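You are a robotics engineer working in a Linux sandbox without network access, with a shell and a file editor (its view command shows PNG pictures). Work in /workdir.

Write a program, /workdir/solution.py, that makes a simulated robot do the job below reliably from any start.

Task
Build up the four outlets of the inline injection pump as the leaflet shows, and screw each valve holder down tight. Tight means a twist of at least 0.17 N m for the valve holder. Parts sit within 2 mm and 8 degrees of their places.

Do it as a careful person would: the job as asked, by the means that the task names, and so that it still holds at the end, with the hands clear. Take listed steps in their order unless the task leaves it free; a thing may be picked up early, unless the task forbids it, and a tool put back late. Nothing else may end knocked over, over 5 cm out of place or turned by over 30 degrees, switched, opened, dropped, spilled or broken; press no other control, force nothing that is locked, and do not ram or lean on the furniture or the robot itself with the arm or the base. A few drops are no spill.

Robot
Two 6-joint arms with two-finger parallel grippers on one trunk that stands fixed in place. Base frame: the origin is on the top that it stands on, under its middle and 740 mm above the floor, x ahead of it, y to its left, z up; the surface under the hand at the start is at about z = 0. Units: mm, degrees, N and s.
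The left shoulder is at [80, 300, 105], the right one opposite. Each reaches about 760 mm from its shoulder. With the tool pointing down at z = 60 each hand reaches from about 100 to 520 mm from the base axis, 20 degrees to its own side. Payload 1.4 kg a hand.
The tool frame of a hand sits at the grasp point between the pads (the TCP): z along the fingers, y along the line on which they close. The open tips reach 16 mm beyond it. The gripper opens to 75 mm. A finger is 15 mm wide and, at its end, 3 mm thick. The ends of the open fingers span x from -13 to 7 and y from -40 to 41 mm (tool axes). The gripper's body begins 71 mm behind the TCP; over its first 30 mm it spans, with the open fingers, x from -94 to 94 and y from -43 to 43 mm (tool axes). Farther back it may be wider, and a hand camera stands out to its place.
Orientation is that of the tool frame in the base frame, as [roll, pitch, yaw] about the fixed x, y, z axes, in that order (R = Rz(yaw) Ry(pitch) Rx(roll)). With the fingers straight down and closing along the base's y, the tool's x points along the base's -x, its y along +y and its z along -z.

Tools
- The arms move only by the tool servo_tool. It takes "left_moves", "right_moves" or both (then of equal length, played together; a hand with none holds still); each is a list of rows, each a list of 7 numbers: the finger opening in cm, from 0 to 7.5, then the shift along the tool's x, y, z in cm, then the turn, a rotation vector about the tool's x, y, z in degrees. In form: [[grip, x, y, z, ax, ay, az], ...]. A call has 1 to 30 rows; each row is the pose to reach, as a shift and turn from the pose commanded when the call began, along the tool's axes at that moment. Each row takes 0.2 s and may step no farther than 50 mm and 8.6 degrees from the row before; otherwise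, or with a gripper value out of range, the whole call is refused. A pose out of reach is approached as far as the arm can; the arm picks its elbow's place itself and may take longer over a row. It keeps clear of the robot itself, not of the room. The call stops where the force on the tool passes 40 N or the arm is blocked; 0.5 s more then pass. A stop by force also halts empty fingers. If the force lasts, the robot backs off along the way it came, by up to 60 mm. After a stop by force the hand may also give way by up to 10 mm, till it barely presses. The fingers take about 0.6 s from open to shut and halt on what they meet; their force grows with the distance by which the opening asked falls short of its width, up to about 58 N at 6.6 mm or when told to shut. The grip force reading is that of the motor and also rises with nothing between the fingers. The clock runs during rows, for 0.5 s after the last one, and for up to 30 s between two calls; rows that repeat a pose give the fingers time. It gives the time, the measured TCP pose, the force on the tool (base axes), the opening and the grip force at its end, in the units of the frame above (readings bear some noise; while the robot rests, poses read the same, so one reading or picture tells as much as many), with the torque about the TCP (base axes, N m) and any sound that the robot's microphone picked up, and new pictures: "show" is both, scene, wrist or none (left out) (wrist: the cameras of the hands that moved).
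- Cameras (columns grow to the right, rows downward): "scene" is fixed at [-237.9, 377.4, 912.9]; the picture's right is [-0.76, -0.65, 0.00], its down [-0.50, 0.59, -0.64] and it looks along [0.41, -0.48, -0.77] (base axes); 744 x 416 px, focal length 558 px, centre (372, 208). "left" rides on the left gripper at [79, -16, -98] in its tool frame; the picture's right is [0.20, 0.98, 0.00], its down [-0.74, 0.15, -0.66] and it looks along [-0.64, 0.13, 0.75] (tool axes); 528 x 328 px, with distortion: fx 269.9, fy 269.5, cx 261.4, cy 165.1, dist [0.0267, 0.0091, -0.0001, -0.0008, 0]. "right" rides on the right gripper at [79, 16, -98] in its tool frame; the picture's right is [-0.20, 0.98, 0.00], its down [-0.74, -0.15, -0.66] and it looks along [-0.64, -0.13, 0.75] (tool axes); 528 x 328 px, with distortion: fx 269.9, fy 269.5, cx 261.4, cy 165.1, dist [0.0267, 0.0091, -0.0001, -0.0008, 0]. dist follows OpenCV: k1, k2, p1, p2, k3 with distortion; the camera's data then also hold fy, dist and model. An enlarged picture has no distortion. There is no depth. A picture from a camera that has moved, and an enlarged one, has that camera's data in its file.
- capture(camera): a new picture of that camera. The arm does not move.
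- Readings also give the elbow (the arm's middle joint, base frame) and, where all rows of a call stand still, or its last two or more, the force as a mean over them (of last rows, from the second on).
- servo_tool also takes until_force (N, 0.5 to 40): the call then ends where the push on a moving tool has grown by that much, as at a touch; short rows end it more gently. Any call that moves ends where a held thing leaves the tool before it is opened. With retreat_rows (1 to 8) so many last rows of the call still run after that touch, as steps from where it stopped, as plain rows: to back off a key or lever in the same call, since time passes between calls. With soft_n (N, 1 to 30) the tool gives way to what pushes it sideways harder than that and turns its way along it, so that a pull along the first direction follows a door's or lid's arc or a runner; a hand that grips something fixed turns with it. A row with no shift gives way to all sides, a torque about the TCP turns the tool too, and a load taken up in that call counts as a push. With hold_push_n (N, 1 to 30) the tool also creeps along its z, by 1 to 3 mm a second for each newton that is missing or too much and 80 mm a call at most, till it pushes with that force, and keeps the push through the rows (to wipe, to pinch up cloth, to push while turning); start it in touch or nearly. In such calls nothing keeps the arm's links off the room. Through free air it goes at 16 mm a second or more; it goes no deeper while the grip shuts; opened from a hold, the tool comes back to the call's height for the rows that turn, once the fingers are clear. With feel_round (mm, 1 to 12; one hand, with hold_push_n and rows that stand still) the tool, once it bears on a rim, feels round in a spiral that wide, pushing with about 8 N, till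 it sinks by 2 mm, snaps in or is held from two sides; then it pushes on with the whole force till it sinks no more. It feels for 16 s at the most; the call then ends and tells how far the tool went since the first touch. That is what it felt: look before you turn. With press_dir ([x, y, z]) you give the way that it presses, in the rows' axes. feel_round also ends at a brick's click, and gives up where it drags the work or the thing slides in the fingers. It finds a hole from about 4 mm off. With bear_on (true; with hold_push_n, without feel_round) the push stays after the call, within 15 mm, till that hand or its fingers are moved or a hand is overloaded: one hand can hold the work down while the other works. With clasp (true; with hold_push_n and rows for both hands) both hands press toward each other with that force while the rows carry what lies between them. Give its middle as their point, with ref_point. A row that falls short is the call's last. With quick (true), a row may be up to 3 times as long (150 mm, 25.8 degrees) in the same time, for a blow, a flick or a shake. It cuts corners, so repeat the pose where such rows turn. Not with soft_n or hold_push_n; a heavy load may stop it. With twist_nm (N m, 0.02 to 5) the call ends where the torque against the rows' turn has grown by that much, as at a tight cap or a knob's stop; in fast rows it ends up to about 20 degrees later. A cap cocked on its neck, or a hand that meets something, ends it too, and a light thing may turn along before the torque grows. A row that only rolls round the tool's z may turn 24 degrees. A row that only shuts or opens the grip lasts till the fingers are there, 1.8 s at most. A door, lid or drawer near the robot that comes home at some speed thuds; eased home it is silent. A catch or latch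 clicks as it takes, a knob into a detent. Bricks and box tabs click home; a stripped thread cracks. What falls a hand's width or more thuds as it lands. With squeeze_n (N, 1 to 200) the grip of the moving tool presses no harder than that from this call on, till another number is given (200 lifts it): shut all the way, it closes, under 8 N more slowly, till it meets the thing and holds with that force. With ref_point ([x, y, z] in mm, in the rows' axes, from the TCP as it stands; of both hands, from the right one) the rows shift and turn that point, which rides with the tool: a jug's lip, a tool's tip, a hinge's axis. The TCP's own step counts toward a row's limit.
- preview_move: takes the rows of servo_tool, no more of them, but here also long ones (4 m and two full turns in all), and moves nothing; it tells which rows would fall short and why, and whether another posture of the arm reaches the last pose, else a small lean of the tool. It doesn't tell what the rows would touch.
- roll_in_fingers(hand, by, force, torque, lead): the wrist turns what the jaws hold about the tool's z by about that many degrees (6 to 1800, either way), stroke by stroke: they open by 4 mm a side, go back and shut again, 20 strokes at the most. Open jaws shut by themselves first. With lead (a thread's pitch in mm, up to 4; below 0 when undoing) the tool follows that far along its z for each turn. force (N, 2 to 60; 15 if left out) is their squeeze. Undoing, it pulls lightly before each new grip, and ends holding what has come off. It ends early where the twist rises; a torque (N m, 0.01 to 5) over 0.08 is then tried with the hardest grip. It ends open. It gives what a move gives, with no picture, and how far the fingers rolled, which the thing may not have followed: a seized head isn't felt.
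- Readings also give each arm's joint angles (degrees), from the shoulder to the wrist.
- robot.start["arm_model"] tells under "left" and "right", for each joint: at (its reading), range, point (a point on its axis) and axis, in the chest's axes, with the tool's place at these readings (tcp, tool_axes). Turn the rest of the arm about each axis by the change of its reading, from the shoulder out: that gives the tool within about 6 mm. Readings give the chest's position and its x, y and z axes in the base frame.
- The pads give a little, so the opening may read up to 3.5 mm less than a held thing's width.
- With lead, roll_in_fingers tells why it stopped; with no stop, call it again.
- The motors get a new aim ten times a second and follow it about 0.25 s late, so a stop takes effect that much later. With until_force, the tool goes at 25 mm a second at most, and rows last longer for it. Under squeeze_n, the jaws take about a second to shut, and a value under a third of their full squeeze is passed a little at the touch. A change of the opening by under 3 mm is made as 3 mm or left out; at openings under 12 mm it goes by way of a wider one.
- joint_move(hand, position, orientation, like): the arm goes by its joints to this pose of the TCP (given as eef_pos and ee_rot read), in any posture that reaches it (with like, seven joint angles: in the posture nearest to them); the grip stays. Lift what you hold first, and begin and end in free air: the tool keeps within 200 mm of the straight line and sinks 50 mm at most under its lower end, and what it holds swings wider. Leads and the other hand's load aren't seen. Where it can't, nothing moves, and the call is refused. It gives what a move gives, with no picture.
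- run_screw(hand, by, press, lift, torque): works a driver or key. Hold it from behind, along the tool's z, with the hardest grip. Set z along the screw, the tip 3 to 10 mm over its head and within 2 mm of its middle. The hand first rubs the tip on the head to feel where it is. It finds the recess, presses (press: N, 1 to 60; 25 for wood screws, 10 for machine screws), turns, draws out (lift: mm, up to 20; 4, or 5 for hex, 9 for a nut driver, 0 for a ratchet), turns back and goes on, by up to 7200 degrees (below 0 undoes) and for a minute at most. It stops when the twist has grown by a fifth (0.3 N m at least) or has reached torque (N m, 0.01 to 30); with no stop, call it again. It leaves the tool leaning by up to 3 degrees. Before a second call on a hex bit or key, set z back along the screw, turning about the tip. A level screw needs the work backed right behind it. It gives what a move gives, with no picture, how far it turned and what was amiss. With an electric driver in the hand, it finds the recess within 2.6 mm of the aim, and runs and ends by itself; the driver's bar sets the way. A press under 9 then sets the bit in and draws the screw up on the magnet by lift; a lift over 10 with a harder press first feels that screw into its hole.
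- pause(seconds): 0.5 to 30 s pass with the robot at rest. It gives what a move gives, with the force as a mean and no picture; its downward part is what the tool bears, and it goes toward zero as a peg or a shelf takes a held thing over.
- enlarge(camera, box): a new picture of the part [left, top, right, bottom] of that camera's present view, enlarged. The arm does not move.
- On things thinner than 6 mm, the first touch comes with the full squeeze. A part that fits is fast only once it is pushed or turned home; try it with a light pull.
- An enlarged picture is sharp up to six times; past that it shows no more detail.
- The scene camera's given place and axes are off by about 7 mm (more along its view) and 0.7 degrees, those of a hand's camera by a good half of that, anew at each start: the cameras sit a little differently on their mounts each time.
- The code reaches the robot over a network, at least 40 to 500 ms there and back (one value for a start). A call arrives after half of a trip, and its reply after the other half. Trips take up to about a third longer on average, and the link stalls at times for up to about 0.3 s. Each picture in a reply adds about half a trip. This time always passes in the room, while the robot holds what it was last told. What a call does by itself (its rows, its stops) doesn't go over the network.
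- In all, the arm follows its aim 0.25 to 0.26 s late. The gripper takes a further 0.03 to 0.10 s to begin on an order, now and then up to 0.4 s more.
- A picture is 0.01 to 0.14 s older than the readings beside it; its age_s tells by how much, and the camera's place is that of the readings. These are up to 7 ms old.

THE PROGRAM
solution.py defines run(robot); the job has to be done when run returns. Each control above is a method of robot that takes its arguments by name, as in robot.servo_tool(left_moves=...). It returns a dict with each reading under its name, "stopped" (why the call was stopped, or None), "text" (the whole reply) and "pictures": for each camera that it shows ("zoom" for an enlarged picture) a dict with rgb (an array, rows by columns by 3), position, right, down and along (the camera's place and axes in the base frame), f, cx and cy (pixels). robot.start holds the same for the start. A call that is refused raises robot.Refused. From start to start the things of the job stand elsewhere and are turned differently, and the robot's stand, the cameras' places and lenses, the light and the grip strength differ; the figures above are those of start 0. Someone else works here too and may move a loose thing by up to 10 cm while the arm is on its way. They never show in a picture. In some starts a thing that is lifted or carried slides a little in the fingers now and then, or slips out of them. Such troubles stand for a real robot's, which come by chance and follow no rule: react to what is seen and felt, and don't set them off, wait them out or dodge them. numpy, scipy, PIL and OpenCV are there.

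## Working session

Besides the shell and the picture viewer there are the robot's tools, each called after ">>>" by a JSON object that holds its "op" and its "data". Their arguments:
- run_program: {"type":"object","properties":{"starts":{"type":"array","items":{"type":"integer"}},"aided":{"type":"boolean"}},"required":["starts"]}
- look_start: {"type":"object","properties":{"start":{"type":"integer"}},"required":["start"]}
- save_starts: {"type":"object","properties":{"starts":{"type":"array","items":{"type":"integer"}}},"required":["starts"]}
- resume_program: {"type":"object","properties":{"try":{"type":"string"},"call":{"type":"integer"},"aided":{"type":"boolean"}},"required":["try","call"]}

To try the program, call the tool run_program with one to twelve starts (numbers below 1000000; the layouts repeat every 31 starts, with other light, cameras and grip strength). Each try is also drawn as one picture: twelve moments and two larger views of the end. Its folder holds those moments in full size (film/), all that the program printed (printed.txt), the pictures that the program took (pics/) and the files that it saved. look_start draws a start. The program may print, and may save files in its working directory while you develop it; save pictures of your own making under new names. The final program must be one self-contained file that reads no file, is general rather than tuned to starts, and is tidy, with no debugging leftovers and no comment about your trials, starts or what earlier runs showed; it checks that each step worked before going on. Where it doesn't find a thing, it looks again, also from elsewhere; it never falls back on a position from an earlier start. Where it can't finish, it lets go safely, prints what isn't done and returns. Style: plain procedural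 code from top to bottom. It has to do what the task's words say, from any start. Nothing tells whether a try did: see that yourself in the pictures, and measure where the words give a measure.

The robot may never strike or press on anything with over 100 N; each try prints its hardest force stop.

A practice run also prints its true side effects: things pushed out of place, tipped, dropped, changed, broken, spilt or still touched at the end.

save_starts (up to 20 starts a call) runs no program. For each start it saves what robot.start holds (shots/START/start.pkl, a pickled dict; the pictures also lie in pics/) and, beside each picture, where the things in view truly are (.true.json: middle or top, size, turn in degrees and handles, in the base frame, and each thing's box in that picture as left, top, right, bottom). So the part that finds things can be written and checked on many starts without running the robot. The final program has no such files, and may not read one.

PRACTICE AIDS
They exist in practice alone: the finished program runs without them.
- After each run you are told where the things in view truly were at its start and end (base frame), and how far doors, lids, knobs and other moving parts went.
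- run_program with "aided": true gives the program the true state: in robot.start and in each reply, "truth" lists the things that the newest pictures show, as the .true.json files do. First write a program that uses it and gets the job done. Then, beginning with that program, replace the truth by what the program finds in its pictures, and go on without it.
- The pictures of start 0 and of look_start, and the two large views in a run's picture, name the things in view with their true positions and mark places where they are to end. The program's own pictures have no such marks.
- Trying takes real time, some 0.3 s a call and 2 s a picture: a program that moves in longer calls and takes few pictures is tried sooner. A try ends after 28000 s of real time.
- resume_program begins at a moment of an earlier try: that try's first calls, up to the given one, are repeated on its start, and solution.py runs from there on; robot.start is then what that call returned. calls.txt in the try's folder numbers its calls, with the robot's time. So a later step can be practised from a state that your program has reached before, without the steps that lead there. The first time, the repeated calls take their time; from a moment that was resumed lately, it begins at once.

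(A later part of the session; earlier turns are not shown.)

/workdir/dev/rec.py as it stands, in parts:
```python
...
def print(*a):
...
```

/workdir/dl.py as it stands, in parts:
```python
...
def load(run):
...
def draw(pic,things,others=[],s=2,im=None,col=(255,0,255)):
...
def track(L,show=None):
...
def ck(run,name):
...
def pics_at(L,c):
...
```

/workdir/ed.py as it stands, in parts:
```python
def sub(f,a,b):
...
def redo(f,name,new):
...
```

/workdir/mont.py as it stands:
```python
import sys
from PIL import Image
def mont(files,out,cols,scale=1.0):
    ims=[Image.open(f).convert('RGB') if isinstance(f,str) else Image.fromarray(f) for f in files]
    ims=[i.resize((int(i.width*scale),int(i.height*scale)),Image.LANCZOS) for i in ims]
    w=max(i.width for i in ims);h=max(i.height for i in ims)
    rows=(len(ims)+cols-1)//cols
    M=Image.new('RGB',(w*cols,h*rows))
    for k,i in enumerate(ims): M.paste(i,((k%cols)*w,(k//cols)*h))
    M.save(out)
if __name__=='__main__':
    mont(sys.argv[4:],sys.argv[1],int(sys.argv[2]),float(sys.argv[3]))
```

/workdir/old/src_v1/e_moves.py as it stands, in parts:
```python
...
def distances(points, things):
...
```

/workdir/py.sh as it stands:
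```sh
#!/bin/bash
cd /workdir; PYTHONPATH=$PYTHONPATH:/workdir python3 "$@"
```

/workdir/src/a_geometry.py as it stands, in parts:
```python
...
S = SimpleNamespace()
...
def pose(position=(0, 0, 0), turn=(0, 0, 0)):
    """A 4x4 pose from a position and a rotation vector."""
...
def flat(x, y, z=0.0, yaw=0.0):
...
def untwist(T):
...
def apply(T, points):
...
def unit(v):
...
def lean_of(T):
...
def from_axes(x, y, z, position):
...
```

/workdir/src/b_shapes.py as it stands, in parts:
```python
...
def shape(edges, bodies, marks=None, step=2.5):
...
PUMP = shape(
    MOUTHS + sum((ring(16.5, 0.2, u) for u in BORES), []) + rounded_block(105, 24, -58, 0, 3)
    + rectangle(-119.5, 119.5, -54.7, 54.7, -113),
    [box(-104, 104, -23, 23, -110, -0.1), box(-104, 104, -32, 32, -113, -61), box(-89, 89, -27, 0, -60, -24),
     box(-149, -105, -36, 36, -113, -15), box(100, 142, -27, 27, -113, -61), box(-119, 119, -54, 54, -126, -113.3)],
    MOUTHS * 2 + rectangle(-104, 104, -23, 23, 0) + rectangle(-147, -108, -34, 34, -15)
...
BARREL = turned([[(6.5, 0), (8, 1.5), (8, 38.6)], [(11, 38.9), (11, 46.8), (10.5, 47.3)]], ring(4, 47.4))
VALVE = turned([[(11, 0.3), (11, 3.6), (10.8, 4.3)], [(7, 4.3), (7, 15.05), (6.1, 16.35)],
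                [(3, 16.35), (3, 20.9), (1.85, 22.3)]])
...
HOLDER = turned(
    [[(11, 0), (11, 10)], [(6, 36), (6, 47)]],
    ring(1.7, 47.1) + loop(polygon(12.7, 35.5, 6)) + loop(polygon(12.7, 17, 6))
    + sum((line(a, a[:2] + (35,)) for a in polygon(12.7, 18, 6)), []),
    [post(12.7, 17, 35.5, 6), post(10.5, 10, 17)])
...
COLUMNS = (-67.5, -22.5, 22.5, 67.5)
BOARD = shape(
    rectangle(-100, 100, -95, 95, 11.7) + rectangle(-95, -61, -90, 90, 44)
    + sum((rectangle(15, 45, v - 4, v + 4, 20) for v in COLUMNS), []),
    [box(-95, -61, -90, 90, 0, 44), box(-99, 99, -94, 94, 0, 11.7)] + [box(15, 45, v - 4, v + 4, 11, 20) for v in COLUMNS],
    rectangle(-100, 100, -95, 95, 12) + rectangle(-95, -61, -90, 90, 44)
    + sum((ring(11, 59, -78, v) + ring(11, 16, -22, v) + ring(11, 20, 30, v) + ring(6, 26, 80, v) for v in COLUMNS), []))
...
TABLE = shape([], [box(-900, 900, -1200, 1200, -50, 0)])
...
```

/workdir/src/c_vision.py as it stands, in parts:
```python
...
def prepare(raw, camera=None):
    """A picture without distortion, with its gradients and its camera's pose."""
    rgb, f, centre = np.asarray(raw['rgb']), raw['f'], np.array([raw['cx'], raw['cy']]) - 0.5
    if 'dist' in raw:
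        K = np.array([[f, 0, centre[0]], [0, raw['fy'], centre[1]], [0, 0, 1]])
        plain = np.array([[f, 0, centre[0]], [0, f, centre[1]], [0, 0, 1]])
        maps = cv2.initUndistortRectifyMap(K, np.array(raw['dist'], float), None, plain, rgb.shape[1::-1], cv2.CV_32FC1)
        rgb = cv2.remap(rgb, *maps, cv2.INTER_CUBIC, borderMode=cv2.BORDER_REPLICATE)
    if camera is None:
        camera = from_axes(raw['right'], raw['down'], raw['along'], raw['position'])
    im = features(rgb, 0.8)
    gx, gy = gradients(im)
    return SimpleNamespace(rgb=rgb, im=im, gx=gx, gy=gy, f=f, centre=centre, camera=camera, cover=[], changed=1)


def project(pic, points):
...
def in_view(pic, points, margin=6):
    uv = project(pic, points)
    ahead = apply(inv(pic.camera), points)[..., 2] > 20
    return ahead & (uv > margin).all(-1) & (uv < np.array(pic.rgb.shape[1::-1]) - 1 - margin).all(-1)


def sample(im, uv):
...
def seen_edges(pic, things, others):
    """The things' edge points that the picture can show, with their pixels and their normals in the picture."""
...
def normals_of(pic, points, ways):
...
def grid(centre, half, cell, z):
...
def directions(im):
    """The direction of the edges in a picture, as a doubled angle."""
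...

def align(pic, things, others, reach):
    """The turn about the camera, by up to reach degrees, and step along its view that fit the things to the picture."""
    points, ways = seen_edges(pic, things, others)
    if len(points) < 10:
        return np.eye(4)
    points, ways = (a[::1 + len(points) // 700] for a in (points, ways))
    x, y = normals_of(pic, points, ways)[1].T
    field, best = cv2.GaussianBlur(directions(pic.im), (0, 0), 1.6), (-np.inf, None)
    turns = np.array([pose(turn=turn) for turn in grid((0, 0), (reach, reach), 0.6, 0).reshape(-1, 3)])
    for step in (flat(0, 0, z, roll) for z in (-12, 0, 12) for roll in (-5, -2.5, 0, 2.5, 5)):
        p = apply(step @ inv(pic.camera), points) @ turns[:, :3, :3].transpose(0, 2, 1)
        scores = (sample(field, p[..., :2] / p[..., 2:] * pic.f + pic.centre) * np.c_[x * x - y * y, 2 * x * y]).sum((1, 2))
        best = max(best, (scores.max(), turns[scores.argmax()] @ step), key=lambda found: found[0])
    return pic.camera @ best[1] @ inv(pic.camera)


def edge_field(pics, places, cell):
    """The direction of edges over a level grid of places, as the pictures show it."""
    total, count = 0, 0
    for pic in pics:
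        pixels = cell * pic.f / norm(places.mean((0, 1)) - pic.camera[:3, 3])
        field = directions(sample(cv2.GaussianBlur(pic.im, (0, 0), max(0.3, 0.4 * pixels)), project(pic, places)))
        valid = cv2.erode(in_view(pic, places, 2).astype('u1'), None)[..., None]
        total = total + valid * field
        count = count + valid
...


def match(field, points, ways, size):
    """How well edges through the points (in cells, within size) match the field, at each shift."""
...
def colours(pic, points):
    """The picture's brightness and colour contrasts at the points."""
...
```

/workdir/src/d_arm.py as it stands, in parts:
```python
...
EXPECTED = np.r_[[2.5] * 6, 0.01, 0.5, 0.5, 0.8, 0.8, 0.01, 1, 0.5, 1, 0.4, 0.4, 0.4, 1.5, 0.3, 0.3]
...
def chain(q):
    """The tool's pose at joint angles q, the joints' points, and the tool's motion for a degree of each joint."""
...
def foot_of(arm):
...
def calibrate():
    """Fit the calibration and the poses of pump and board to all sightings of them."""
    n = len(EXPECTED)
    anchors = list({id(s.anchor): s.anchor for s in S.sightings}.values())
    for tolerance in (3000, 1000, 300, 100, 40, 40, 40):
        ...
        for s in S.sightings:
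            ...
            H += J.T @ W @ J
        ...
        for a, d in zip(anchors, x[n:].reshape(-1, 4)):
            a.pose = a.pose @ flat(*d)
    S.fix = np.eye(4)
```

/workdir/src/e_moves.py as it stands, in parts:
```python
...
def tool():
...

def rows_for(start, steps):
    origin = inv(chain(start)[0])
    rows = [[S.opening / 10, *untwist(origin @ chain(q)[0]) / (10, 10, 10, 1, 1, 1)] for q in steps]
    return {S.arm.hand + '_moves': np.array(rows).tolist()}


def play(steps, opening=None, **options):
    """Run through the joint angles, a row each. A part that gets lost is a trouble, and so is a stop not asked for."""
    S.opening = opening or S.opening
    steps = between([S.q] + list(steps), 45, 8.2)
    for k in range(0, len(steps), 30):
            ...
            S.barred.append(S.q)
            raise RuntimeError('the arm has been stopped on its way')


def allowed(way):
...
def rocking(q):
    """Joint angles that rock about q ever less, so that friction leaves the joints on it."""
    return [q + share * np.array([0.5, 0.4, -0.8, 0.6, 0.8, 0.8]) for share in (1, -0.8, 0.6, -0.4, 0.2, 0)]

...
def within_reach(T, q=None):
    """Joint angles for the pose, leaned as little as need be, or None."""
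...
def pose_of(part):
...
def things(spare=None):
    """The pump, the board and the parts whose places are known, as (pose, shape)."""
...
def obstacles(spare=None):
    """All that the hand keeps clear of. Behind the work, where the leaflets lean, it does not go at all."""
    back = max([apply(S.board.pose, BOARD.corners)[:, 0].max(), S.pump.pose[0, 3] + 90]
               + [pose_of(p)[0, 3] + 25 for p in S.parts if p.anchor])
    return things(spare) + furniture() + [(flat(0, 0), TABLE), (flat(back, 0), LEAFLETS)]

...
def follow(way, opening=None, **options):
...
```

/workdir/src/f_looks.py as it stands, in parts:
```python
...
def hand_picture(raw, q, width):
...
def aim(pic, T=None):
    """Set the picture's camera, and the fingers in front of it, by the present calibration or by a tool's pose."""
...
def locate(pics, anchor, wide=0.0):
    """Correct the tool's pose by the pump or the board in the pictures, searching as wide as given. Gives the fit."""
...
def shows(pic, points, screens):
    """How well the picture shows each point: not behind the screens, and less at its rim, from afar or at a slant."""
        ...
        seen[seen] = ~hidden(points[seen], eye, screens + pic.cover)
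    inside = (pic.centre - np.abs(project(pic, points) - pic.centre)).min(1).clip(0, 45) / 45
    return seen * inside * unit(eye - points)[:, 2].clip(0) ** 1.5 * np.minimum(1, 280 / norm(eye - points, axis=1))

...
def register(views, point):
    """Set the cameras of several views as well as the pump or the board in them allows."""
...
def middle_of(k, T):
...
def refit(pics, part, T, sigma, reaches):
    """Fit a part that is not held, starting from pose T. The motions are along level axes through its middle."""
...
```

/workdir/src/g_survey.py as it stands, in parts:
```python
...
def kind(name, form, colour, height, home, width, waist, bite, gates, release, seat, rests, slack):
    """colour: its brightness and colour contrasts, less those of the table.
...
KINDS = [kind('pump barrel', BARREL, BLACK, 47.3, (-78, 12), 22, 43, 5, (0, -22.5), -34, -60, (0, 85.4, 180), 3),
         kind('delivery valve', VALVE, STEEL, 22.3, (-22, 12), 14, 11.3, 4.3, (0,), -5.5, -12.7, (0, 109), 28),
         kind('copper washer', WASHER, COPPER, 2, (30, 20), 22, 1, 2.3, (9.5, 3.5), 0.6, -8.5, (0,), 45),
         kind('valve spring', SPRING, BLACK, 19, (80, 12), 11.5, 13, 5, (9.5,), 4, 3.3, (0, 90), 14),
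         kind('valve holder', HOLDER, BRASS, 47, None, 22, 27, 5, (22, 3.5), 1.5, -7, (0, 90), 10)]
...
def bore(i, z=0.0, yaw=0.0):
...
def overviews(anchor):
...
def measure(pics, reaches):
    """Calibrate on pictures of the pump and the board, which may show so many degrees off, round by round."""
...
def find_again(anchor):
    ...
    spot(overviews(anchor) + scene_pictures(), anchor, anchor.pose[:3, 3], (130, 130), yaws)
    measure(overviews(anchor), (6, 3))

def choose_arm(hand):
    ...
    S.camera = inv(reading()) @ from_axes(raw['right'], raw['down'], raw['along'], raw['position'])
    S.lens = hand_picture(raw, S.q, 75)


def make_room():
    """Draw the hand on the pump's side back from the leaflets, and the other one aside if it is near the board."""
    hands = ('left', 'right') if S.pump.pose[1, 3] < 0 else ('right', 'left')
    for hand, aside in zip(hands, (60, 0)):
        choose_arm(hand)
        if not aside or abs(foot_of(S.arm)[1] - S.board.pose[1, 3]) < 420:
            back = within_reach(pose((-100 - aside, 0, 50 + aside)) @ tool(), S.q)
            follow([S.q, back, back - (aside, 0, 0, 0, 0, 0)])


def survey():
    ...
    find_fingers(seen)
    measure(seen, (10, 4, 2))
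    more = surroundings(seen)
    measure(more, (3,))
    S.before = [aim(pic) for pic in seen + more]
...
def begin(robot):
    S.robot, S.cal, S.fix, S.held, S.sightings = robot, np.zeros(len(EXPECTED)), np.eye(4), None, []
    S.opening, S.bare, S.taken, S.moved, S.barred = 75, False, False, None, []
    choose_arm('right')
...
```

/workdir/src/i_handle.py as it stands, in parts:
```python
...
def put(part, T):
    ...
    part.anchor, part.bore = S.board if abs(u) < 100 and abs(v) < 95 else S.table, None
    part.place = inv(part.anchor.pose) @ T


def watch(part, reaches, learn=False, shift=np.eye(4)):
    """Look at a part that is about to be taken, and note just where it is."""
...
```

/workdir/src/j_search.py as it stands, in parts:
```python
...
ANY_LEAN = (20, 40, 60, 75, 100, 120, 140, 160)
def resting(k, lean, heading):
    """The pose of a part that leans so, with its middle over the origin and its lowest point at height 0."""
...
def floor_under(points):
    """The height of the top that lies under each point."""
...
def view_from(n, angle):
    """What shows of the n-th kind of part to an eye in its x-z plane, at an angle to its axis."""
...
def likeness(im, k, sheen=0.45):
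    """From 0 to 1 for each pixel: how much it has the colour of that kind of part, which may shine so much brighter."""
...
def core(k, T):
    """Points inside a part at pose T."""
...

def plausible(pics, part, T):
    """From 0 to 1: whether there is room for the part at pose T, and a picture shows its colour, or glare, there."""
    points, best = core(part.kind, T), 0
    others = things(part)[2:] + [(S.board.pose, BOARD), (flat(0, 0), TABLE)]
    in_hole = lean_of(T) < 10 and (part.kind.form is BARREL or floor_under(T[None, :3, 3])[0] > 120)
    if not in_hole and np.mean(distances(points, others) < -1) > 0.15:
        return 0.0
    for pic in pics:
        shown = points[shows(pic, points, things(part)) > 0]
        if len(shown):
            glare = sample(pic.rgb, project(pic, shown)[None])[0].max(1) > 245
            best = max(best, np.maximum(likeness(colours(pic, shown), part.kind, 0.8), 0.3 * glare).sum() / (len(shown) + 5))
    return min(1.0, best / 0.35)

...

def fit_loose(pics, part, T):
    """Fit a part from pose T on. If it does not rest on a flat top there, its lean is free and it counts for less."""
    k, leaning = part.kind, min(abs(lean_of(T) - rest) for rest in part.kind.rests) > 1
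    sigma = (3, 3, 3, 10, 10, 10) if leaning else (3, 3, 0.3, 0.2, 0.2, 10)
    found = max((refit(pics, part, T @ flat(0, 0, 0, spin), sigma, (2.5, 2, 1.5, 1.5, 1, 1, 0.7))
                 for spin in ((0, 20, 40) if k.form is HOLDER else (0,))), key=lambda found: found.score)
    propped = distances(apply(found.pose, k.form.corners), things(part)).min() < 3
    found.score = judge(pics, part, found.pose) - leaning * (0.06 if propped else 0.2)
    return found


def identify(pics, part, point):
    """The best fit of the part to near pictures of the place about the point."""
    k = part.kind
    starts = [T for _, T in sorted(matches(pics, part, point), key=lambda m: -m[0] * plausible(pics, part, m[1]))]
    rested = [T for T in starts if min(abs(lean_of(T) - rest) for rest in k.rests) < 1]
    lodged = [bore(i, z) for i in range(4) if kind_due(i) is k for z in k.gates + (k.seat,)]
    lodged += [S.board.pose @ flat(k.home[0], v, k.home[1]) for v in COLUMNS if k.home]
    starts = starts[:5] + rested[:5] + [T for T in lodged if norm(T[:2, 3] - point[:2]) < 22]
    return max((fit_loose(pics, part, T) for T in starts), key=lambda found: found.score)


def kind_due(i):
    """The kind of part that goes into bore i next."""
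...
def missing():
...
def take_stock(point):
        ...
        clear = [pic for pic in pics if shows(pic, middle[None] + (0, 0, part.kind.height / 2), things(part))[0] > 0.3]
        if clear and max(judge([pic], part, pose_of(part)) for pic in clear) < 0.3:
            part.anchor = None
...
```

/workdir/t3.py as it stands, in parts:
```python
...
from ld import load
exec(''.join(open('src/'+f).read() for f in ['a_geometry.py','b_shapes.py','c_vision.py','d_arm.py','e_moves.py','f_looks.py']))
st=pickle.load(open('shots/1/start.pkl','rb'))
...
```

```bash
cd /workdir && cat > /tmp/a.py <<'EOF'
from dl import *
L=load('022_start0');track(L,range(124,138))
print();L=load('022_start6');track(L,list(range(576,590))+list(range(90,104))+list(range(664,680)))
EOF
./py.sh /tmp/a.py
cat > t10.py <<'EOF'
from dl import *
ims=[]
for arg in sys.argv[1:]:
    run,c,c1=arg.split(':');c=int(c);L=load(run);begin(SimpleNamespace(start=L[0][2]));ck(run,'e%d'%c);P=S._pt
    cs=[j for j in range(c+1,int(c1)+1) if L[j][0]=='servo_tool' and L[j][2]['pictures']]
    views=register([pics_at(L,j) for j in cs],P);pics=[v[1] for v in views]
    for part in {p.kind.name:p for p in missing()}.values():
        f=identify(pics,part,P);print(arg,part.kind.name,round(f.score,2),'plaus',round(plausible(pics,part,f.pose),2),f.pose[:3,3].round(1),round(lean_of(f.pose)),[round(refit([p],part,f.pose,(2,2,.5,.1,.1,3),(3,2,1.5,1,.7,.4)).score,2) for p in pics])
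        for v in views: ims+=[draw(v[0],things(),s=1),draw(v[1],[(f.pose,part.kind.form)],things(),s=1)]
mont(ims,'/tmp/m1.png',4,.9)
EOF
./py.sh t10.py 022_start0:56:63 022_start0:69:90 022_start6:389:396 022_start6:62:68
```

```text
125 10 304.9 [ 78.4 141.1  95.5] e [-0.4 -0.5 -2.3] dq [ 0.03  0.1   0.35 -0.17 -0.02  0.2 ] last [-0.5 -0.4  0.8 -0.6 -0.8 -0.8] [0.2, 0.5, -0.8] 30.2 0.0 
127 2 306.3 [ 77.8 142.7  84.8] e [-0.8 -0.8 -0.5] dq [ 0.16  0.3  -0.4   0.61  0.17  0.29] last [ 0.04 -0.05  1.52 -1.69  0.05 -0.12] [0.9, -1.0, 0.2] 30.2 0.1 
128 7 308.3 [ 78.3 144.7  78.6] e [-0.7  0.7  0. ] dq [ 0.07  0.16 -0.26  0.12 -0.07  0.18] last [-0.5  -0.39  0.79 -0.59 -0.81 -0.8 ] [-0.1, 0.6, 0.1] 30.2 0.0 
130 6 310.5 [ 78.1 141.9  76.5] e [-0.6 -0.4 -1.4] dq [ 0.03  0.23 -0.06  0.17 -0.1   0.14] last [-0.5  -0.4   0.79 -0.59 -0.8  -0.8 ] [-0.1, 0.2, 0.0] 30.2 0.0 
132 6 312.7 [ 79.6 144.3  79. ] e [ 0.4  0.9 -0.5] dq [-0.11  0.18 -0.15 -0.08 -0.15 -0.03] last [-0.5  -0.4   0.79 -0.6  -0.8  -0.8 ] [0.3, -1.7, -0.5] 30.2 0.1 
134 6 314.9 [ 77.9 141.8  76.8] e [-0.3 -0.2 -1.6] dq [-0.    0.2   0.04 -0.02 -0.09 -0.1 ] last [-0.5 -0.4  0.8 -0.6 -0.8 -0.8] [-0.3, 2.4, 0.5] 30.2 0.1 
136 3 316.9 [ 78.6 142.6  78.2] e [ 0.4  0.6 -0.2] dq [-0.09  0.08 -0.08 -0.09 -0.1  -0.14] last [0. 0. 0. 0. 0. 0.] [-0.1, 1.3, 1.2] 21.0 32.9 

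90 30 226.2 [ 328.7 -518.3  223.9] e [ 0.5  0.8 -0.5] dq [ 0.19 -0.18  0.37 -0.29  0.15  0.32] last [-22.04  10.7  -10.65   0.18  -1.1   -7.03] [-0.6, 0.8, -1.5] 21.0 31.0 
91 13 229.4 [ 269.6 -623.9  194.2] e [ 0.  -0.4 -0. ] dq [-0.08  0.1  -0.15  0.05 -0.12 -0.02] last [-0.5  -0.4   0.81 -0.6  -0.8  -0.8 ] [0.4, 0.5, -0.7] 21.0 30.9 
93 7 231.7 [ 270.2 -623.5  186.2] e [-0.1  0.1 -1.3] dq [ 0.03 -0.03  0.35 -0.2   0.08  0.02] last [-0.5 -0.4  0.8 -0.6 -0.8 -0.8] [0.7, -1.1, 0.1] 21.0 31.2 
95 4 233.5 [ 270.1 -623.6  181.2] e [-0.9  0.3 -1.9] dq [ 0.    0.3  -0.02  0.29  0.17 -0.09] last [ 0.02 -0.29  1.13 -0.93 -0.03  0.05] [1.1, -1.6, 0.9] 21.0 30.4 
97 8 236.0 [ 271.4 -624.3  165.3] e [-0.5  0.3 -1.9] dq [-0.05  0.1   0.28 -0.05 -0.05 -0.05] last [-0.5  -0.4   0.81 -0.6  -0.8  -0.8 ] [0.7, -1.0, -0.1] 21.0 30.6 
99 6 238.2 [ 271.8 -625.3  166.7] e [ 0.7 -0.8 -0.4] dq [ 0.06  0.13 -0.09 -0.15  0.09 -0.06] last [-0.5  -0.4   0.81 -0.6  -0.8  -0.8 ] [-0.2, 3.4, -2.6] 21.0 30.5 
101 7 240.5 [ 270.3 -624.1  158.3] e [ 0.2 -0.7 -0.8] dq [-0.03 -0.09  0.31 -0.43 -0.02 -0.03] last [-0.03 -0.21  1.52 -0.99 -0.    0.06] [0.6, -0.4, -0.6] 21.0 30.8 
103 6 242.7 [ 270.3 -623.9  150.9] e [ 0.5 -0.1 -0.9] dq [ 0.02 -0.09  0.36 -0.41 -0.06  0.15] last [-0.04 -0.21  1.63 -1.36 -0.   -0.16] [0.4, -1.2, -0.7] 21.0 30.6 
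576 29 1185.7 [ 340.3 -319.7   87.4] e [ 0.3  0.1 -0.6] dq [-0.    0.1   0.03 -0.12 -0.04  0.07] last [-0.5 -0.4  0.8 -0.6 -0.8 -0.8] [-0.6, -0.1, -0.8] 29.7 0.0 
578 6 1187.8 [ 339.3 -320.3   42.2] e [-0.3  0.2 -0. ] dq [-0.13  0.06 -0.12  0.18 -0.31  0.07] last [ 0.01  2.15  6.74 -8.91  0.2  -0.02] [0.7, 0.4, 0.0] 29.7 0.0 
579 6 1189.6 [ 339.6 -320.2   35.8] e [-0.6  0.5 -0.8] dq [ 0.19  0.12  0.09 -0.01  0.15  0.1 ] last [-0.5 -0.4  0.8 -0.6 -0.8 -0.8] [0.3, -0.6, -0.3] 29.7 0.0 
581 6 1191.8 [ 340.7 -321.    37.3] e [ 0.4 -0.6 -0.3] dq [-0.1   0.04  0.04 -0.15  0.05 -0.11] last [-0.5 -0.4  0.8 -0.6 -0.8 -0.8] [-0.4, 0.0, -0.2] 29.7 0.2 
583 6 1193.9 [ 339.  -319.2   35.4] e [-0.3  0.1 -1.4] dq [ 0.    0.12  0.2  -0.24 -0.04 -0.  ] last [-0.5 -0.4  0.8 -0.6 -0.8 -0.8] [-0.4, -0.6, 0.1] 29.7 0.1 
585 6 1196.1 [ 340.3 -319.3   37.3] e [ 0.1  0.6 -0.5] dq [ 0.09  0.01  0.09 -0.15 -0.06  0.01] last [-0.5 -0.4  0.8 -0.6 -0.8 -0.8] [0.9, -0.1, -0.8] 29.7 0.1 
587 3 1198.0 [ 340.4 -319.4   37.2] e [ 0.2  0.5 -0.6] dq [ 0.01  0.02  0.1  -0.18 -0.16 -0.06] last [0. 0. 0. 0. 0. 0.] [-0.4, -0.5, 0.1] 19.9 30.6 
589 2 1199.4 [ 340.6 -319.7   50.9] e [ 0.3  0.2 -1.9] dq [-0.08  0.21  0.2  -0.37 -0.19 -0.16] last [ 0.01 -0.52 -1.23  1.76  0.    0.01] [-0.4, 0.9, -0.2] 19.9 29.8 
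665 25 1360.3 [ 272.2 -521.5  160.4] e [-0.1  0.3 -0.2] dq [ 0.04 -0.09  0.16 -0.08  0.02  0.02] last [-0.5 -0.4  0.8 -0.6 -0.8 -0.8] [-0.5, 0.3, -1.0] 21.0 31.2 
667 7 1362.7 [ 273.2 -522.7  154.8] e [ 0.3 -0.   0.4] dq [ 0.05  0.12 -0.25  0.17  0.04  0.07] last [-0.5 -0.4  0.8 -0.6 -0.8 -0.8] [-0.5, 1.9, -0.8] 21.0 30.8 
669 6 1364.8 [ 271.9 -521.8  147.1] e [-0.7  0.2 -0.4] dq [ 0.01  0.4  -0.34  0.51  0.14  0.07] last [ 0.02 -0.34  1.68 -1.4  -0.05 -0.01] [0.8, -1.0, 0.0] 21.0 31.0 
671 6 1367.0 [ 273.7 -522.9  148.6] e [-0.  -0.4 -0.1] dq [-0.07  0.07 -0.07  0.   -0.03 -0.03] last [-0.5  -0.4   0.8  -0.6  -0.81 -0.8 ] [0.0, -0.3, 0.5] 21.0 31.4 
673 6 1369.2 [ 273.  -521.9  147.9] e [ 0.5  0.2 -0.2] dq [ 0.1   0.02  0.   -0.05  0.   -0.01] last [-0.5 -0.4  0.8 -0.6 -0.8 -0.8] [-1.1, 0.3, -0.1] 21.0 30.9 
675 4 1370.9 [ 272.4 -521.8  144. ] e [-0.2  0.3 -0. ] dq [ 0.04  0.06 -0.06  0.15  0.03 -0.  ] last [ 0.01 -0.02  0.64 -0.59 -0.01  0.03] [1.1, -1.1, 0.9] 21.0 30.7 
677 3 1372.7 [ 272.7 -522.3  144.1] e [ 0.1 -0.2  0.1] dq [-0.02  0.11 -0.16  0.11 -0.02 -0.05] last [0. 0. 0. 0. 0. 0.] [-0.3, 0.4, -0.6] 29.0 0.1 
678 2 1373.7 [ 273.2 -521.7  159.4] e [ 0.5  0.2 -0.6] dq [ 0.09 -0.04  0.19 -0.21  0.01  0.06] last [ 0.02  0.27 -2.18  1.91 -0.    0.02] [0.0, 1.2, -1.0] 29.0 0.0 
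022_start0:56:63 valve holder 0.17 plaus 0.29 [ 234.  -349.1   -0.2] 0 [np.float64(0.74), np.float64(0.62)]
022_start0:69:90 valve holder 0.0 plaus 0.0 [ 236.6 -348.1   -0. ] 0 [np.float64(0.75), np.float64(0.31)]
022_start6:389:396 valve holder 0.05 plaus 0.21 [ 145.2 -533.7   -0. ] 0 [np.float64(0.26), np.float64(0.25)]
022_start6:62:68 valve holder 0.46 plaus 0.93 [ 122.2 -480.    -0.5] 0 [np.float64(0.76), np.float64(0.62)]
```

View /tmp/m1.png

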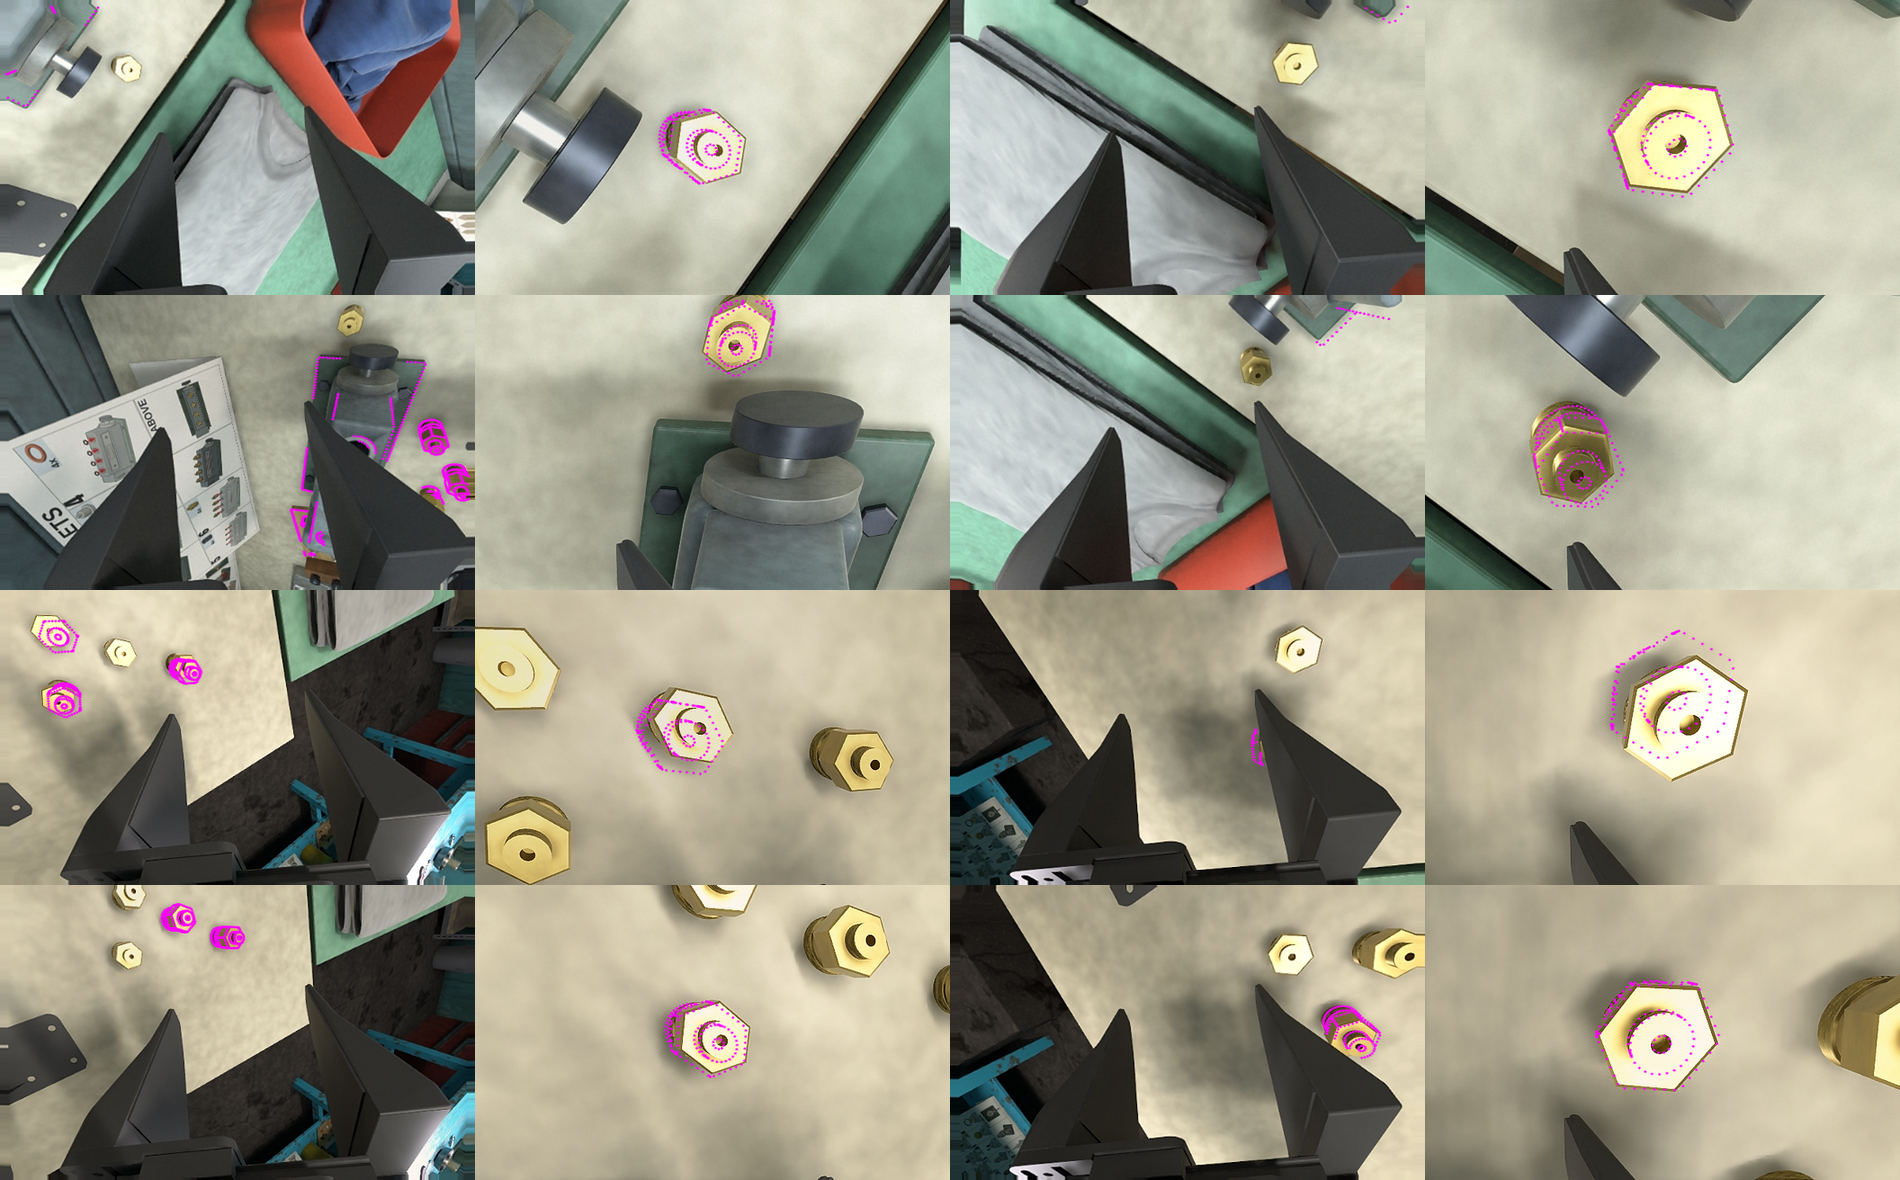

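```bash
cd /workdir && cat > /tmp/a.py <<'EOF'
from dl import *
D=[]
for run in ('022_start0','022_start6','020_start0','020_start6'):
    L=load(run);o=track(L)
    for (i0,a0,qs0,m0),(i,a,qs,m) in zip(o,o[1:]):
        rock=len(qs)>=6 and abs((qs[-1]-qs[-6])[0]+.5)<.05
        if len(qs)<=7 and np.abs(qs[-1]-qs0[-1]).max()<3 and not L[i][2]['stopped'] and 'squeeze_n' not in L[i][1] and L[i][2]['right_width']>0: D.append((rock,qs[-1]-qs0[-1],m0-qs0[-1],m-qs[-1],m-m0))
for rock in (True,False):
    X=[d for d in D if d[0]==rock];print('rock',rock,len(X))
    dc,e0,e1,dm=(np.array([d[k] for d in X]) for k in (1,2,3,4))
    for j in range(6):
        k=np.abs(dc[:,j])<.6
        A=np.c_[np.ones(k.sum()),dc[k,j],e0[k,j]];w=np.linalg.lstsq(A,e1[k,j],rcond=None)[0]
        print(j,k.sum(),'e1 = ',w.round(2),'sd',e1[k,j].std().round(3),'resid',(e1[k,j]-A@w).std().round(3),'dc sd',dc[k,j].std().round(2),'big sd',e1[~k,j].std().round(2) if (~k).any() else '')
EOF
./py.sh /tmp/a.py 2>&1 | grep -v Warn
cat >> t10.py <<'EOF'
EOF
cat > /tmp/b.py <<'EOF'
from dl import *
for arg in ('022_start0:56:63','022_start0:69:90','022_start6:62:68'):
    run,c,c1=arg.split(':');c=int(c);L=load(run);begin(SimpleNamespace(start=L[0][2]));ck(run,'e%d'%c);P=S._pt
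    cs=[j for j in range(c+1,int(c1)+1) if L[j][0]=='servo_tool' and L[j][2]['pictures']]
    views=register([pics_at(L,j) for j in cs],P);pics=[v[1] for v in views];part=missing()[0]
    for p in pics:
        f=identify([p],part,P);pts=core(part.kind,f.pose);sh=shows(p,pts,things(part))>0
        print(arg,round(f.score,2),f.pose[:3,3].round(1),sh.mean().round(2),np.percentile(colours(p,pts)-S.beige,(25,50,75),axis=0).round(2).tolist(),np.median(sample(p.rgb,project(p,pts)[None])[0],0),S.beige.round(2))
EOF
./py.sh /tmp/b.py
```

```text
rock True 84
0 84 e1 =  [-0.    0.18  0.27] sd 0.101 resid 0.093 dc sd 0.14 big sd 
1 76 e1 =  [0.03 0.09 0.26] sd 0.115 resid 0.102 dc sd 0.27 big sd 0.1
2 48 e1 =  [0.06 0.19 0.44] sd 0.197 resid 0.157 dc sd 0.22 big sd 0.17
3 47 e1 =  [-0.13  0.14  0.39] sd 0.176 resid 0.144 dc sd 0.24 big sd 0.15
4 84 e1 =  [-0.02  0.01  0.24] sd 0.132 resid 0.127 dc sd 0.19 big sd 
5 81 e1 =  [ 0.01 -0.03  0.82] sd 0.332 resid 0.11 dc sd 0.17 big sd 0.11
rock False 103
0 103 e1 =  [-0.  -0.3  1. ] sd 16.058 resid 0.109 dc sd 0.24 big sd 
1 101 e1 =  [ 0.04 -0.47  1.  ] sd 18.02 resid 0.286 dc sd 0.21 big sd 1.94
2 57 e1 =  [-0.33 -0.28  0.98] sd 11.383 resid 1.284 dc sd 0.29 big sd 8.22
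3 70 e1 =  [ 0.23 -0.25  1.01] sd 12.361 resid 0.876 dc sd 0.31 big sd 10.77
4 84 e1 =  [-0.01 -0.52  0.99] sd 1.139 resid 0.143 dc sd 0.24 big sd 0.12
5 82 e1 =  [-0.01 -0.76  1.  ] sd 4.974 resid 0.106 dc sd 0.23 big sd 3.47
022_start0:56:63 0.16 [ 235.2 -350.8   -0.2] 1.0 [[0.24, -0.01, -0.03], [0.27, 0.03, -0.0], [0.29, 0.07, 0.02]] [241. 239. 212.] [2.54 0.12 0.09]
022_start0:56:63 0.0 [ 233.5 -348.6   -0.3] 0.0 [[0.24, 0.19, 0.12], [0.27, 0.25, 0.16], [0.29, 0.32, 0.17]] [255. 253. 182.] [2.54 0.12 0.09]
022_start0:69:90 0.0 [ 237.7 -349.4   -0. ] 0.0 [[-0.24, 0.37, 0.17], [0.05, 0.41, 0.19], [0.12, 0.48, 0.2]] [231.  217.5 141.5] [2.54 0.12 0.09]
022_start0:69:90 0.0 [ 233.9 -348.2   -0.3] 0.0 [[-0.79, 0.5, 0.19], [-0.7, 0.58, 0.25], [-0.43, 0.63, 0.28]] [112. 103.  58.] [2.54 0.12 0.09]
022_start6:62:68 0.51 [ 122.9 -481.1   -0.2] 1.0 [[-0.03, -0.06, 0.0], [0.41, 0.0, 0.04], [0.44, 0.3, 0.13]] [252. 245. 202.] [2.42 0.25 0.09]
022_start6:62:68 0.0 [ 118.  -476.6    0. ] 0.0 [[-0.37, -0.03, 0.0], [0.32, 0.02, 0.03], [0.43, 0.17, 0.14]] [252. 241. 169.] [2.42 0.25 0.09]
```

```bash
cd /workdir && python3 - <<'EOF'
from ed import *
sub('f_looks.py',"    inside = (pic.centre - np.abs(project(pic, points) - pic.centre)).min(1).clip(0, 45) / 45\n",
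"    uv = project(pic, points)\n    inside = np.minimum(uv, pic.rgb.shape[1::-1] - uv).min(1).clip(0, 45) / 45\n")
redo('e_moves.py','rows_for','''
def rows_for(start, steps):
    """The robot's rows for the steps. A turn that passes 180 degrees is carried on."""
    origin, rows = inv(chain(start)[0]), [np.zeros(7)]
    for q in steps:
        d = untwist(origin @ chain(q)[0])
        turn = min((d[3:], d[3:] - 360 * unit(d[3:])), key=lambda turn: norm(turn - rows[-1][4:]))
        rows.append(np.r_[S.opening / 10, d[:3] / 10, turn])
    return {S.arm.hand + '_moves': np.array(rows[1:]).tolist()}
''')
sub('e_moves.py',"""            raise RuntimeError('the arm has been stopped on its way')
""","""            raise RuntimeError('the arm has been stopped on its way')
    S.lag = np.clip(S.q - steps[-1] + 0.9 * S.lag, -0.3, 0.3)
""")
sub('e_moves.py','''    """Joint angles that rock about q ever less, so that friction leaves the joints on it."""
    return [q + share''','''    """Joint angles that rock about q ever less. That frees the joints of most of the lag that friction has left."""
    return [q + 0.7 * S.lag + share''')
sub('g_survey.py',"S.opening, S.bare, S.taken, S.moved, S.barred = 75, False, False, None, []","S.opening, S.bare, S.taken, S.moved, S.barred, S.back = 75, False, False, None, [], 0")
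sub('g_survey.py',"    S.lens = hand_picture(raw, S.q, 75)\n","    S.lens, S.lag = hand_picture(raw, S.q, 75), 0\n")
redo('g_survey.py','make_room','''
def make_room():
    """Draw the hand on the pump's side back from the leaflets, and swing the other aside if it is near the board."""
    hands = ('left', 'right') if S.pump.pose[1, 3] < 0 else ('right', 'left')
    for hand, back, aside in zip(hands, ((-30, 0, 110), (-100, 0, 50)), (55, 0)):
        choose_arm(hand)
        if not aside or abs(foot_of(S.arm)[1] - S.board.pose[1, 3]) < 420:
            q = within_reach(pose(back) @ tool(), S.q)
            follow([S.q, q, q - (aside, 0, 0, 0, 0, 0)])
''')
sub('e_moves.py',"""    back = max([apply(S.board.pose, BOARD.corners)[:, 0].max(), S.pump.pose[0, 3] + 90]
               + [pose_of(p)[0, 3] + 25 for p in S.parts if p.anchor])
""","""    back = max(apply(S.board.pose, BOARD.corners)[:, 0].max(), S.pump.pose[0, 3] + 90, S.back)
""")
sub('i_handle.py',"""    part.place = inv(part.anchor.pose) @ T


def watch""","""    part.place, S.back = inv(part.anchor.pose) @ T, max(S.back, T[0, 3] + 30)


def watch""")
sub('d_arm.py',"""    n = len(EXPECTED)
    anchors""","""    n, table = len(EXPECTED), inv(S.pump.pose) @ S.table.pose
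    anchors""")
sub('d_arm.py',"""            a.pose = a.pose @ flat(*d)
    S.fix = np.eye(4)""","""            a.pose = a.pose @ flat(*d)
    S.fix, S.table.pose = np.eye(4), S.pump.pose @ table""")
redo('c_vision.py','align','''
def align(pic, things, others, reach):
    """The turn about the camera, by up to reach degrees, that fits the things to the picture. Where the reach is wide,
    the camera's roll and its distance are in doubt as well."""
    points, ways = seen_edges(pic, things, others)
    if len(points) < 10:
        return np.eye(4)
    points, ways = (a[::1 + len(points) // 700] for a in (points, ways))
    x, y = normals_of(pic, points, ways)[1].T
    turns = Rotation.from_rotvec(grid((0, 0), (reach, reach), 160 / pic.f, 0).reshape(-1, 3), degrees=True).as_matrix()
    best = (-np.inf, None)
    for z, roll in itertools.product((-12, 0, 12), (-5, -2.5, 0, 2.5, 5)) if reach > 3 else [(0, 0)]:
        p = apply(flat(0, 0, z, roll) @ inv(pic.camera), points) @ turns.transpose(0, 2, 1)
        scores = (sample(pic.field, p[..., :2] / p[..., 2:] * pic.f + pic.centre) * np.c_[x * x - y * y, 2 * x * y]).sum((1, 2))
        turn = from_axes(*turns[scores.argmax()].T, (0, 0, 0))
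        best = max(best, (scores.max(), turn @ flat(0, 0, z, roll)), key=lambda found: found[0])
    return pic.camera @ best[1] @ inv(pic.camera)
''')
sub('c_vision.py',"return SimpleNamespace(rgb=rgb, im=im, gx=gx, gy=gy, f=f, centre=centre, camera=camera, cover=[], changed=1)",
"""return SimpleNamespace(rgb=rgb, im=im, gx=gx, gy=gy, field=cv2.GaussianBlur(directions(im), (0, 0), 1.6),
                           f=f, centre=centre, camera=camera, cover=[], changed=1, doubt=2.6)""")
sub('f_looks.py',"""        for pic in pics:
            aim(pic)
    return found""","""        for pic in pics:
            aim(pic).doubt = 0.8
    return found""")
sub('g_survey.py',"measure(seen, (10, 4, 2))","measure(seen, (10, 4, 3))")
sub('g_survey.py',"measure(more, (3,))","measure(more, (4,))")
sub('g_survey.py',"measure(overviews(anchor), (6, 3))","measure(overviews(anchor), (6, 4))")
redo('j_search.py','matches','''
def matches(pic, part, point):
    """Poses near the point at which the part's outline matches the picture, with their scores: for each top there
    and each lean, the best few."""
    k, cell, found = part.kind, 0.8, []
    n, size = [other is k for other in KINDS].index(True), int(k.form.radius * 1.5 / cell)
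    shifts, eye = grid((0, 0), (22, 22), cell, 0), pic.camera[:3, 3]
    floor = floor_under((point + shifts).reshape(-1, 3)).reshape(shifts.shape[:2])
    for z, lean in itertools.product(np.unique(floor), k.rests + ANY_LEAN[:4 if k.reversible else 8]):
        poses = [pose((*point[:2], z)) @ resting(k, lean, heading)
                 for heading in range(0, 360, 360 if lean % 180 == 0 else 10 if 30 < lean < 150 else 30)]
        middle, scores = middle_of(k, poses[0]), []
        field = edge_field([pic], grid(middle, np.full(2, (len(floor) // 2 + size) * cell), cell, middle[2]), cell)
        for T in poses:
            x, y, up = apply(inv(T), eye) - k.form.middle
            points, ways = view_from(n, round(np.degrees(np.arctan2(np.hypot(x, y), up)) / 5) * 5)
            a, b = (apply(T @ flat(0, 0, 0, np.degrees(np.arctan2(y, x))), p) - eye for p in (points, points + 0.1 * ways))
            a, b = (eye + p * (middle[2] - eye[2]) / p[:, 2:] for p in (a, b))
            scores.append(match(field, (a - middle) / cell, b - a, size) / len(a))
        scores = np.array(scores) * cv2.dilate((floor == z).astype('u1'), np.ones((17, 17))) * (floor <= z)
        for _ in range(6 if lean in k.rests else 1):
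            m, i, j = np.unravel_index(scores.argmax(), scores.shape)
            found.append((scores[m, i, j], pose(shifts[i, j]) @ poses[m]))
            scores[:, norm(shifts - shifts[i, j], axis=2) < 5] = 0
    return found
''')
redo('j_search.py','plausible','''
def plausible(pics, part, T):
    """From 0 to 1: whether there is room for the part at pose T, and a picture shows its colour, or glare, there."""
    points, best = core(part.kind, T), 0
    in_hole = lean_of(T) < 10 and (part.kind.form is BARREL or floor_under(T[None, :3, 3])[0] > 120)
    if not in_hole and np.mean(distances(points, things(part)[1:] + [(flat(0, 0), TABLE)]) < -1) > 0.15:
        return 0.0
    for pic in pics:
        seen = colours(pic, points[shows(pic, points, things(part)) > 0])
        glare = seen[:, 0] > S.beige[0] + 0.2
        best = max(best, np.maximum(likeness(seen, part.kind, 0.8), 0.3 * glare).sum() / (len(seen) + 5))
    return min(1.0, best / 0.35)
''')
redo('j_search.py','judge','''
def lined_up(pics, part, T):
    """Copies of the pictures whose cameras are turned, as far as they are in doubt, to show the part at pose T."""
    return [SimpleNamespace(**{**vars(pic), 'camera': inv(align(pic, [(T, part.kind.form)], things(part), pic.doubt)) @ pic.camera})
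            for pic in pics]


def judge(pics, part, T):
    """How well the part at pose T matches the pictures, each of which may be a little off, in outline and colour."""
    singly = [refit([pic], part, T, (1, 1, 1, 0.3, 0.3, 2), (1.2, 0.8, 0.6, 0.4)) for pic in pics]
    edges = sum(found.score * found.count for found in singly) / (sum(found.count for found in singly) + 20)
    return edges * plausible(pics, part, T)
''')
redo('j_search.py','fit_loose','''
def fit_loose(pics, part, T):
    """Fit a part from pose T on. If it does not rest on a flat top there, its lean is free and it counts for less."""
    k, leaning = part.kind, min(abs(lean_of(T) - rest) for rest in part.kind.rests) > 1
    sigma = (3, 3, 3, 10, 10, 10) if leaning else (3, 3, 0.3, 0.2, 0.2, 10)
    pics = lined_up(pics, part, T)
    found = max((refit(pics, part, T @ flat(0, 0, 0, spin), sigma, (2.5, 2, 1.5, 1.5, 1, 1, 0.7))
                 for spin in ((0, 20, 40) if k.form is HOLDER else (0,))), key=lambda found: found.score)
    propped = distances(apply(found.pose, k.form.corners), things(part)).min() < 3
    found.score = judge(pics, part, found.pose) - leaning * (0.06 if propped else 0.2)
    return found
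''')
redo('j_search.py','identify','''
def identify(pics, part, point):
    """The best fit of the part to near pictures of the place about the point."""
    k = part.kind
    starts = [bore(i, z) for i in range(4) if kind_due(i) is k for z in k.gates + (k.seat,)]
    starts += [S.board.pose @ flat(k.home[0], v, k.home[1]) for v in COLUMNS if k.home]
    starts = [T for T in starts if norm(T[:2, 3] - point[:2]) < 22]
    for pic in pics:
        ranked = [T for _, T in sorted(matches(pic, part, point), key=lambda m: -m[0] * plausible([pic], part, m[1]))]
        starts += ranked[:4] + [T for T in ranked[4:] if min(abs(lean_of(T) - rest) for rest in k.rests) < 1][:2]
    return max((fit_loose(pics, part, T) for T in starts), key=lambda found: found.score)
''')
sub('j_search.py',"max(judge([pic], part, pose_of(part)) for pic in clear) < 0.3","max(judge([pic], part, pose_of(part)) for pic in lined_up(clear, part, pose_of(part))) < 0.35")
EOF
cat >> dl.py <<'EOF'
_ck=ck
def ck(run,name):
    _ck(run,name);S.back=getattr(S,'back',0);S.lag=0
    for p in S.parts: p.kind=[k for k in KINDS if k.name==p.kind.name][0]
EOF
./py.sh t10.py 022_start0:56:63 022_start0:69:90 022_start6:389:396 022_start6:62:68 022_start6:702:719 022_start6:396:403; ./py.sh t8.py 020_start0,020_start6 | awk '$0 !~ /\*0\.[7-9]/'
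```

```text
022_start0:56:63 valve holder 0.67 plaus 0.87 [ 236.9 -349.6   -0.3] 0 [np.float64(0.65), np.float64(0.43)]
022_start0:69:90 valve holder 0.71 plaus 1.0 [ 238.2 -347.2    0.2] 0 [np.float64(0.34), np.float64(0.13)]
022_start6:389:396 valve holder 0.57 plaus 0.76 [ 144.4 -536.5    0.1] 0 [np.float64(0.29), np.float64(0.3)]
022_start6:62:68 valve holder 0.64 plaus 0.85 [ 126.8 -483.    -0.4] 0 [np.float64(0.15), np.float64(0.21)]
022_start6:702:719 copper washer 0.76 plaus 0.7 [ 274.4 -498.2  124.9] 0 [np.float64(0.47), np.float64(0.41)]
022_start6:396:403 valve holder 0.01 plaus 0.19 [ 316.5 -210.4   24.5] 90 [np.float64(0.01), np.float64(0.05)]
delivery valve [170.0, -51.0, 8.0] 110 2 *0.52 err [-0.5  0.   0.3] lean 109 col 1.00 cpu 4
delivery valve [91.0, -33.0, 8.0] 109 2 *0.48 err [-1.4  2.  -0.3] lean 109 col 1.00 cpu 2
valve spring [225.0, -164.0, 109.0] 108 2 *0.45 err [-14.3  -0.9  22.8] lean 90 col 1.00 cpu 1
valve spring [225.0, -363.0, 18.0] 90 2 *0.53 err [-0.8 -2.7  2.9] lean 75 col 1.00 cpu 1
valve holder [111.0, -596.0, 24.0] 0 2 *0.68 err [-1.3 -8.4 -0.2] lean 1 col 0.94 cpu 2
delivery valve [313.0, -385.0, 20.0] 110 2 *0.55 err [-0.7 -1.6 -0.1] lean 109 col 1.00 cpu 3
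```

```bash
cd /workdir && cat > /tmp/a.py <<'EOF'
from dl import *
run='022_start6';L=load(run);begin(SimpleNamespace(start=L[0][2]));ck(run,'e702');ims=[]
for c,i,n in ((107,3,0),(234,3,1),(461,3,2),(489,2,2),(681,1,2),(691,1,2),(701,1,2),(350,0,1)):
    S.fix=np.eye(4);pics=pics_at(L,c);locate(pics,S.pump);k=KINDS[n]
    ims.append(draw(pics[1],[(bore(i,k.seat),k.form)],[(S.pump.pose,PUMP)]+([(bore(i,KINDS[1].seat),VALVE)] if n==2 else []),s=1))
    ims.append(pics[1].rgb)
mont(ims,'/tmp/m1.png',4,.9)
EOF
./py.sh /tmp/a.py
```

```text
(no output)
```

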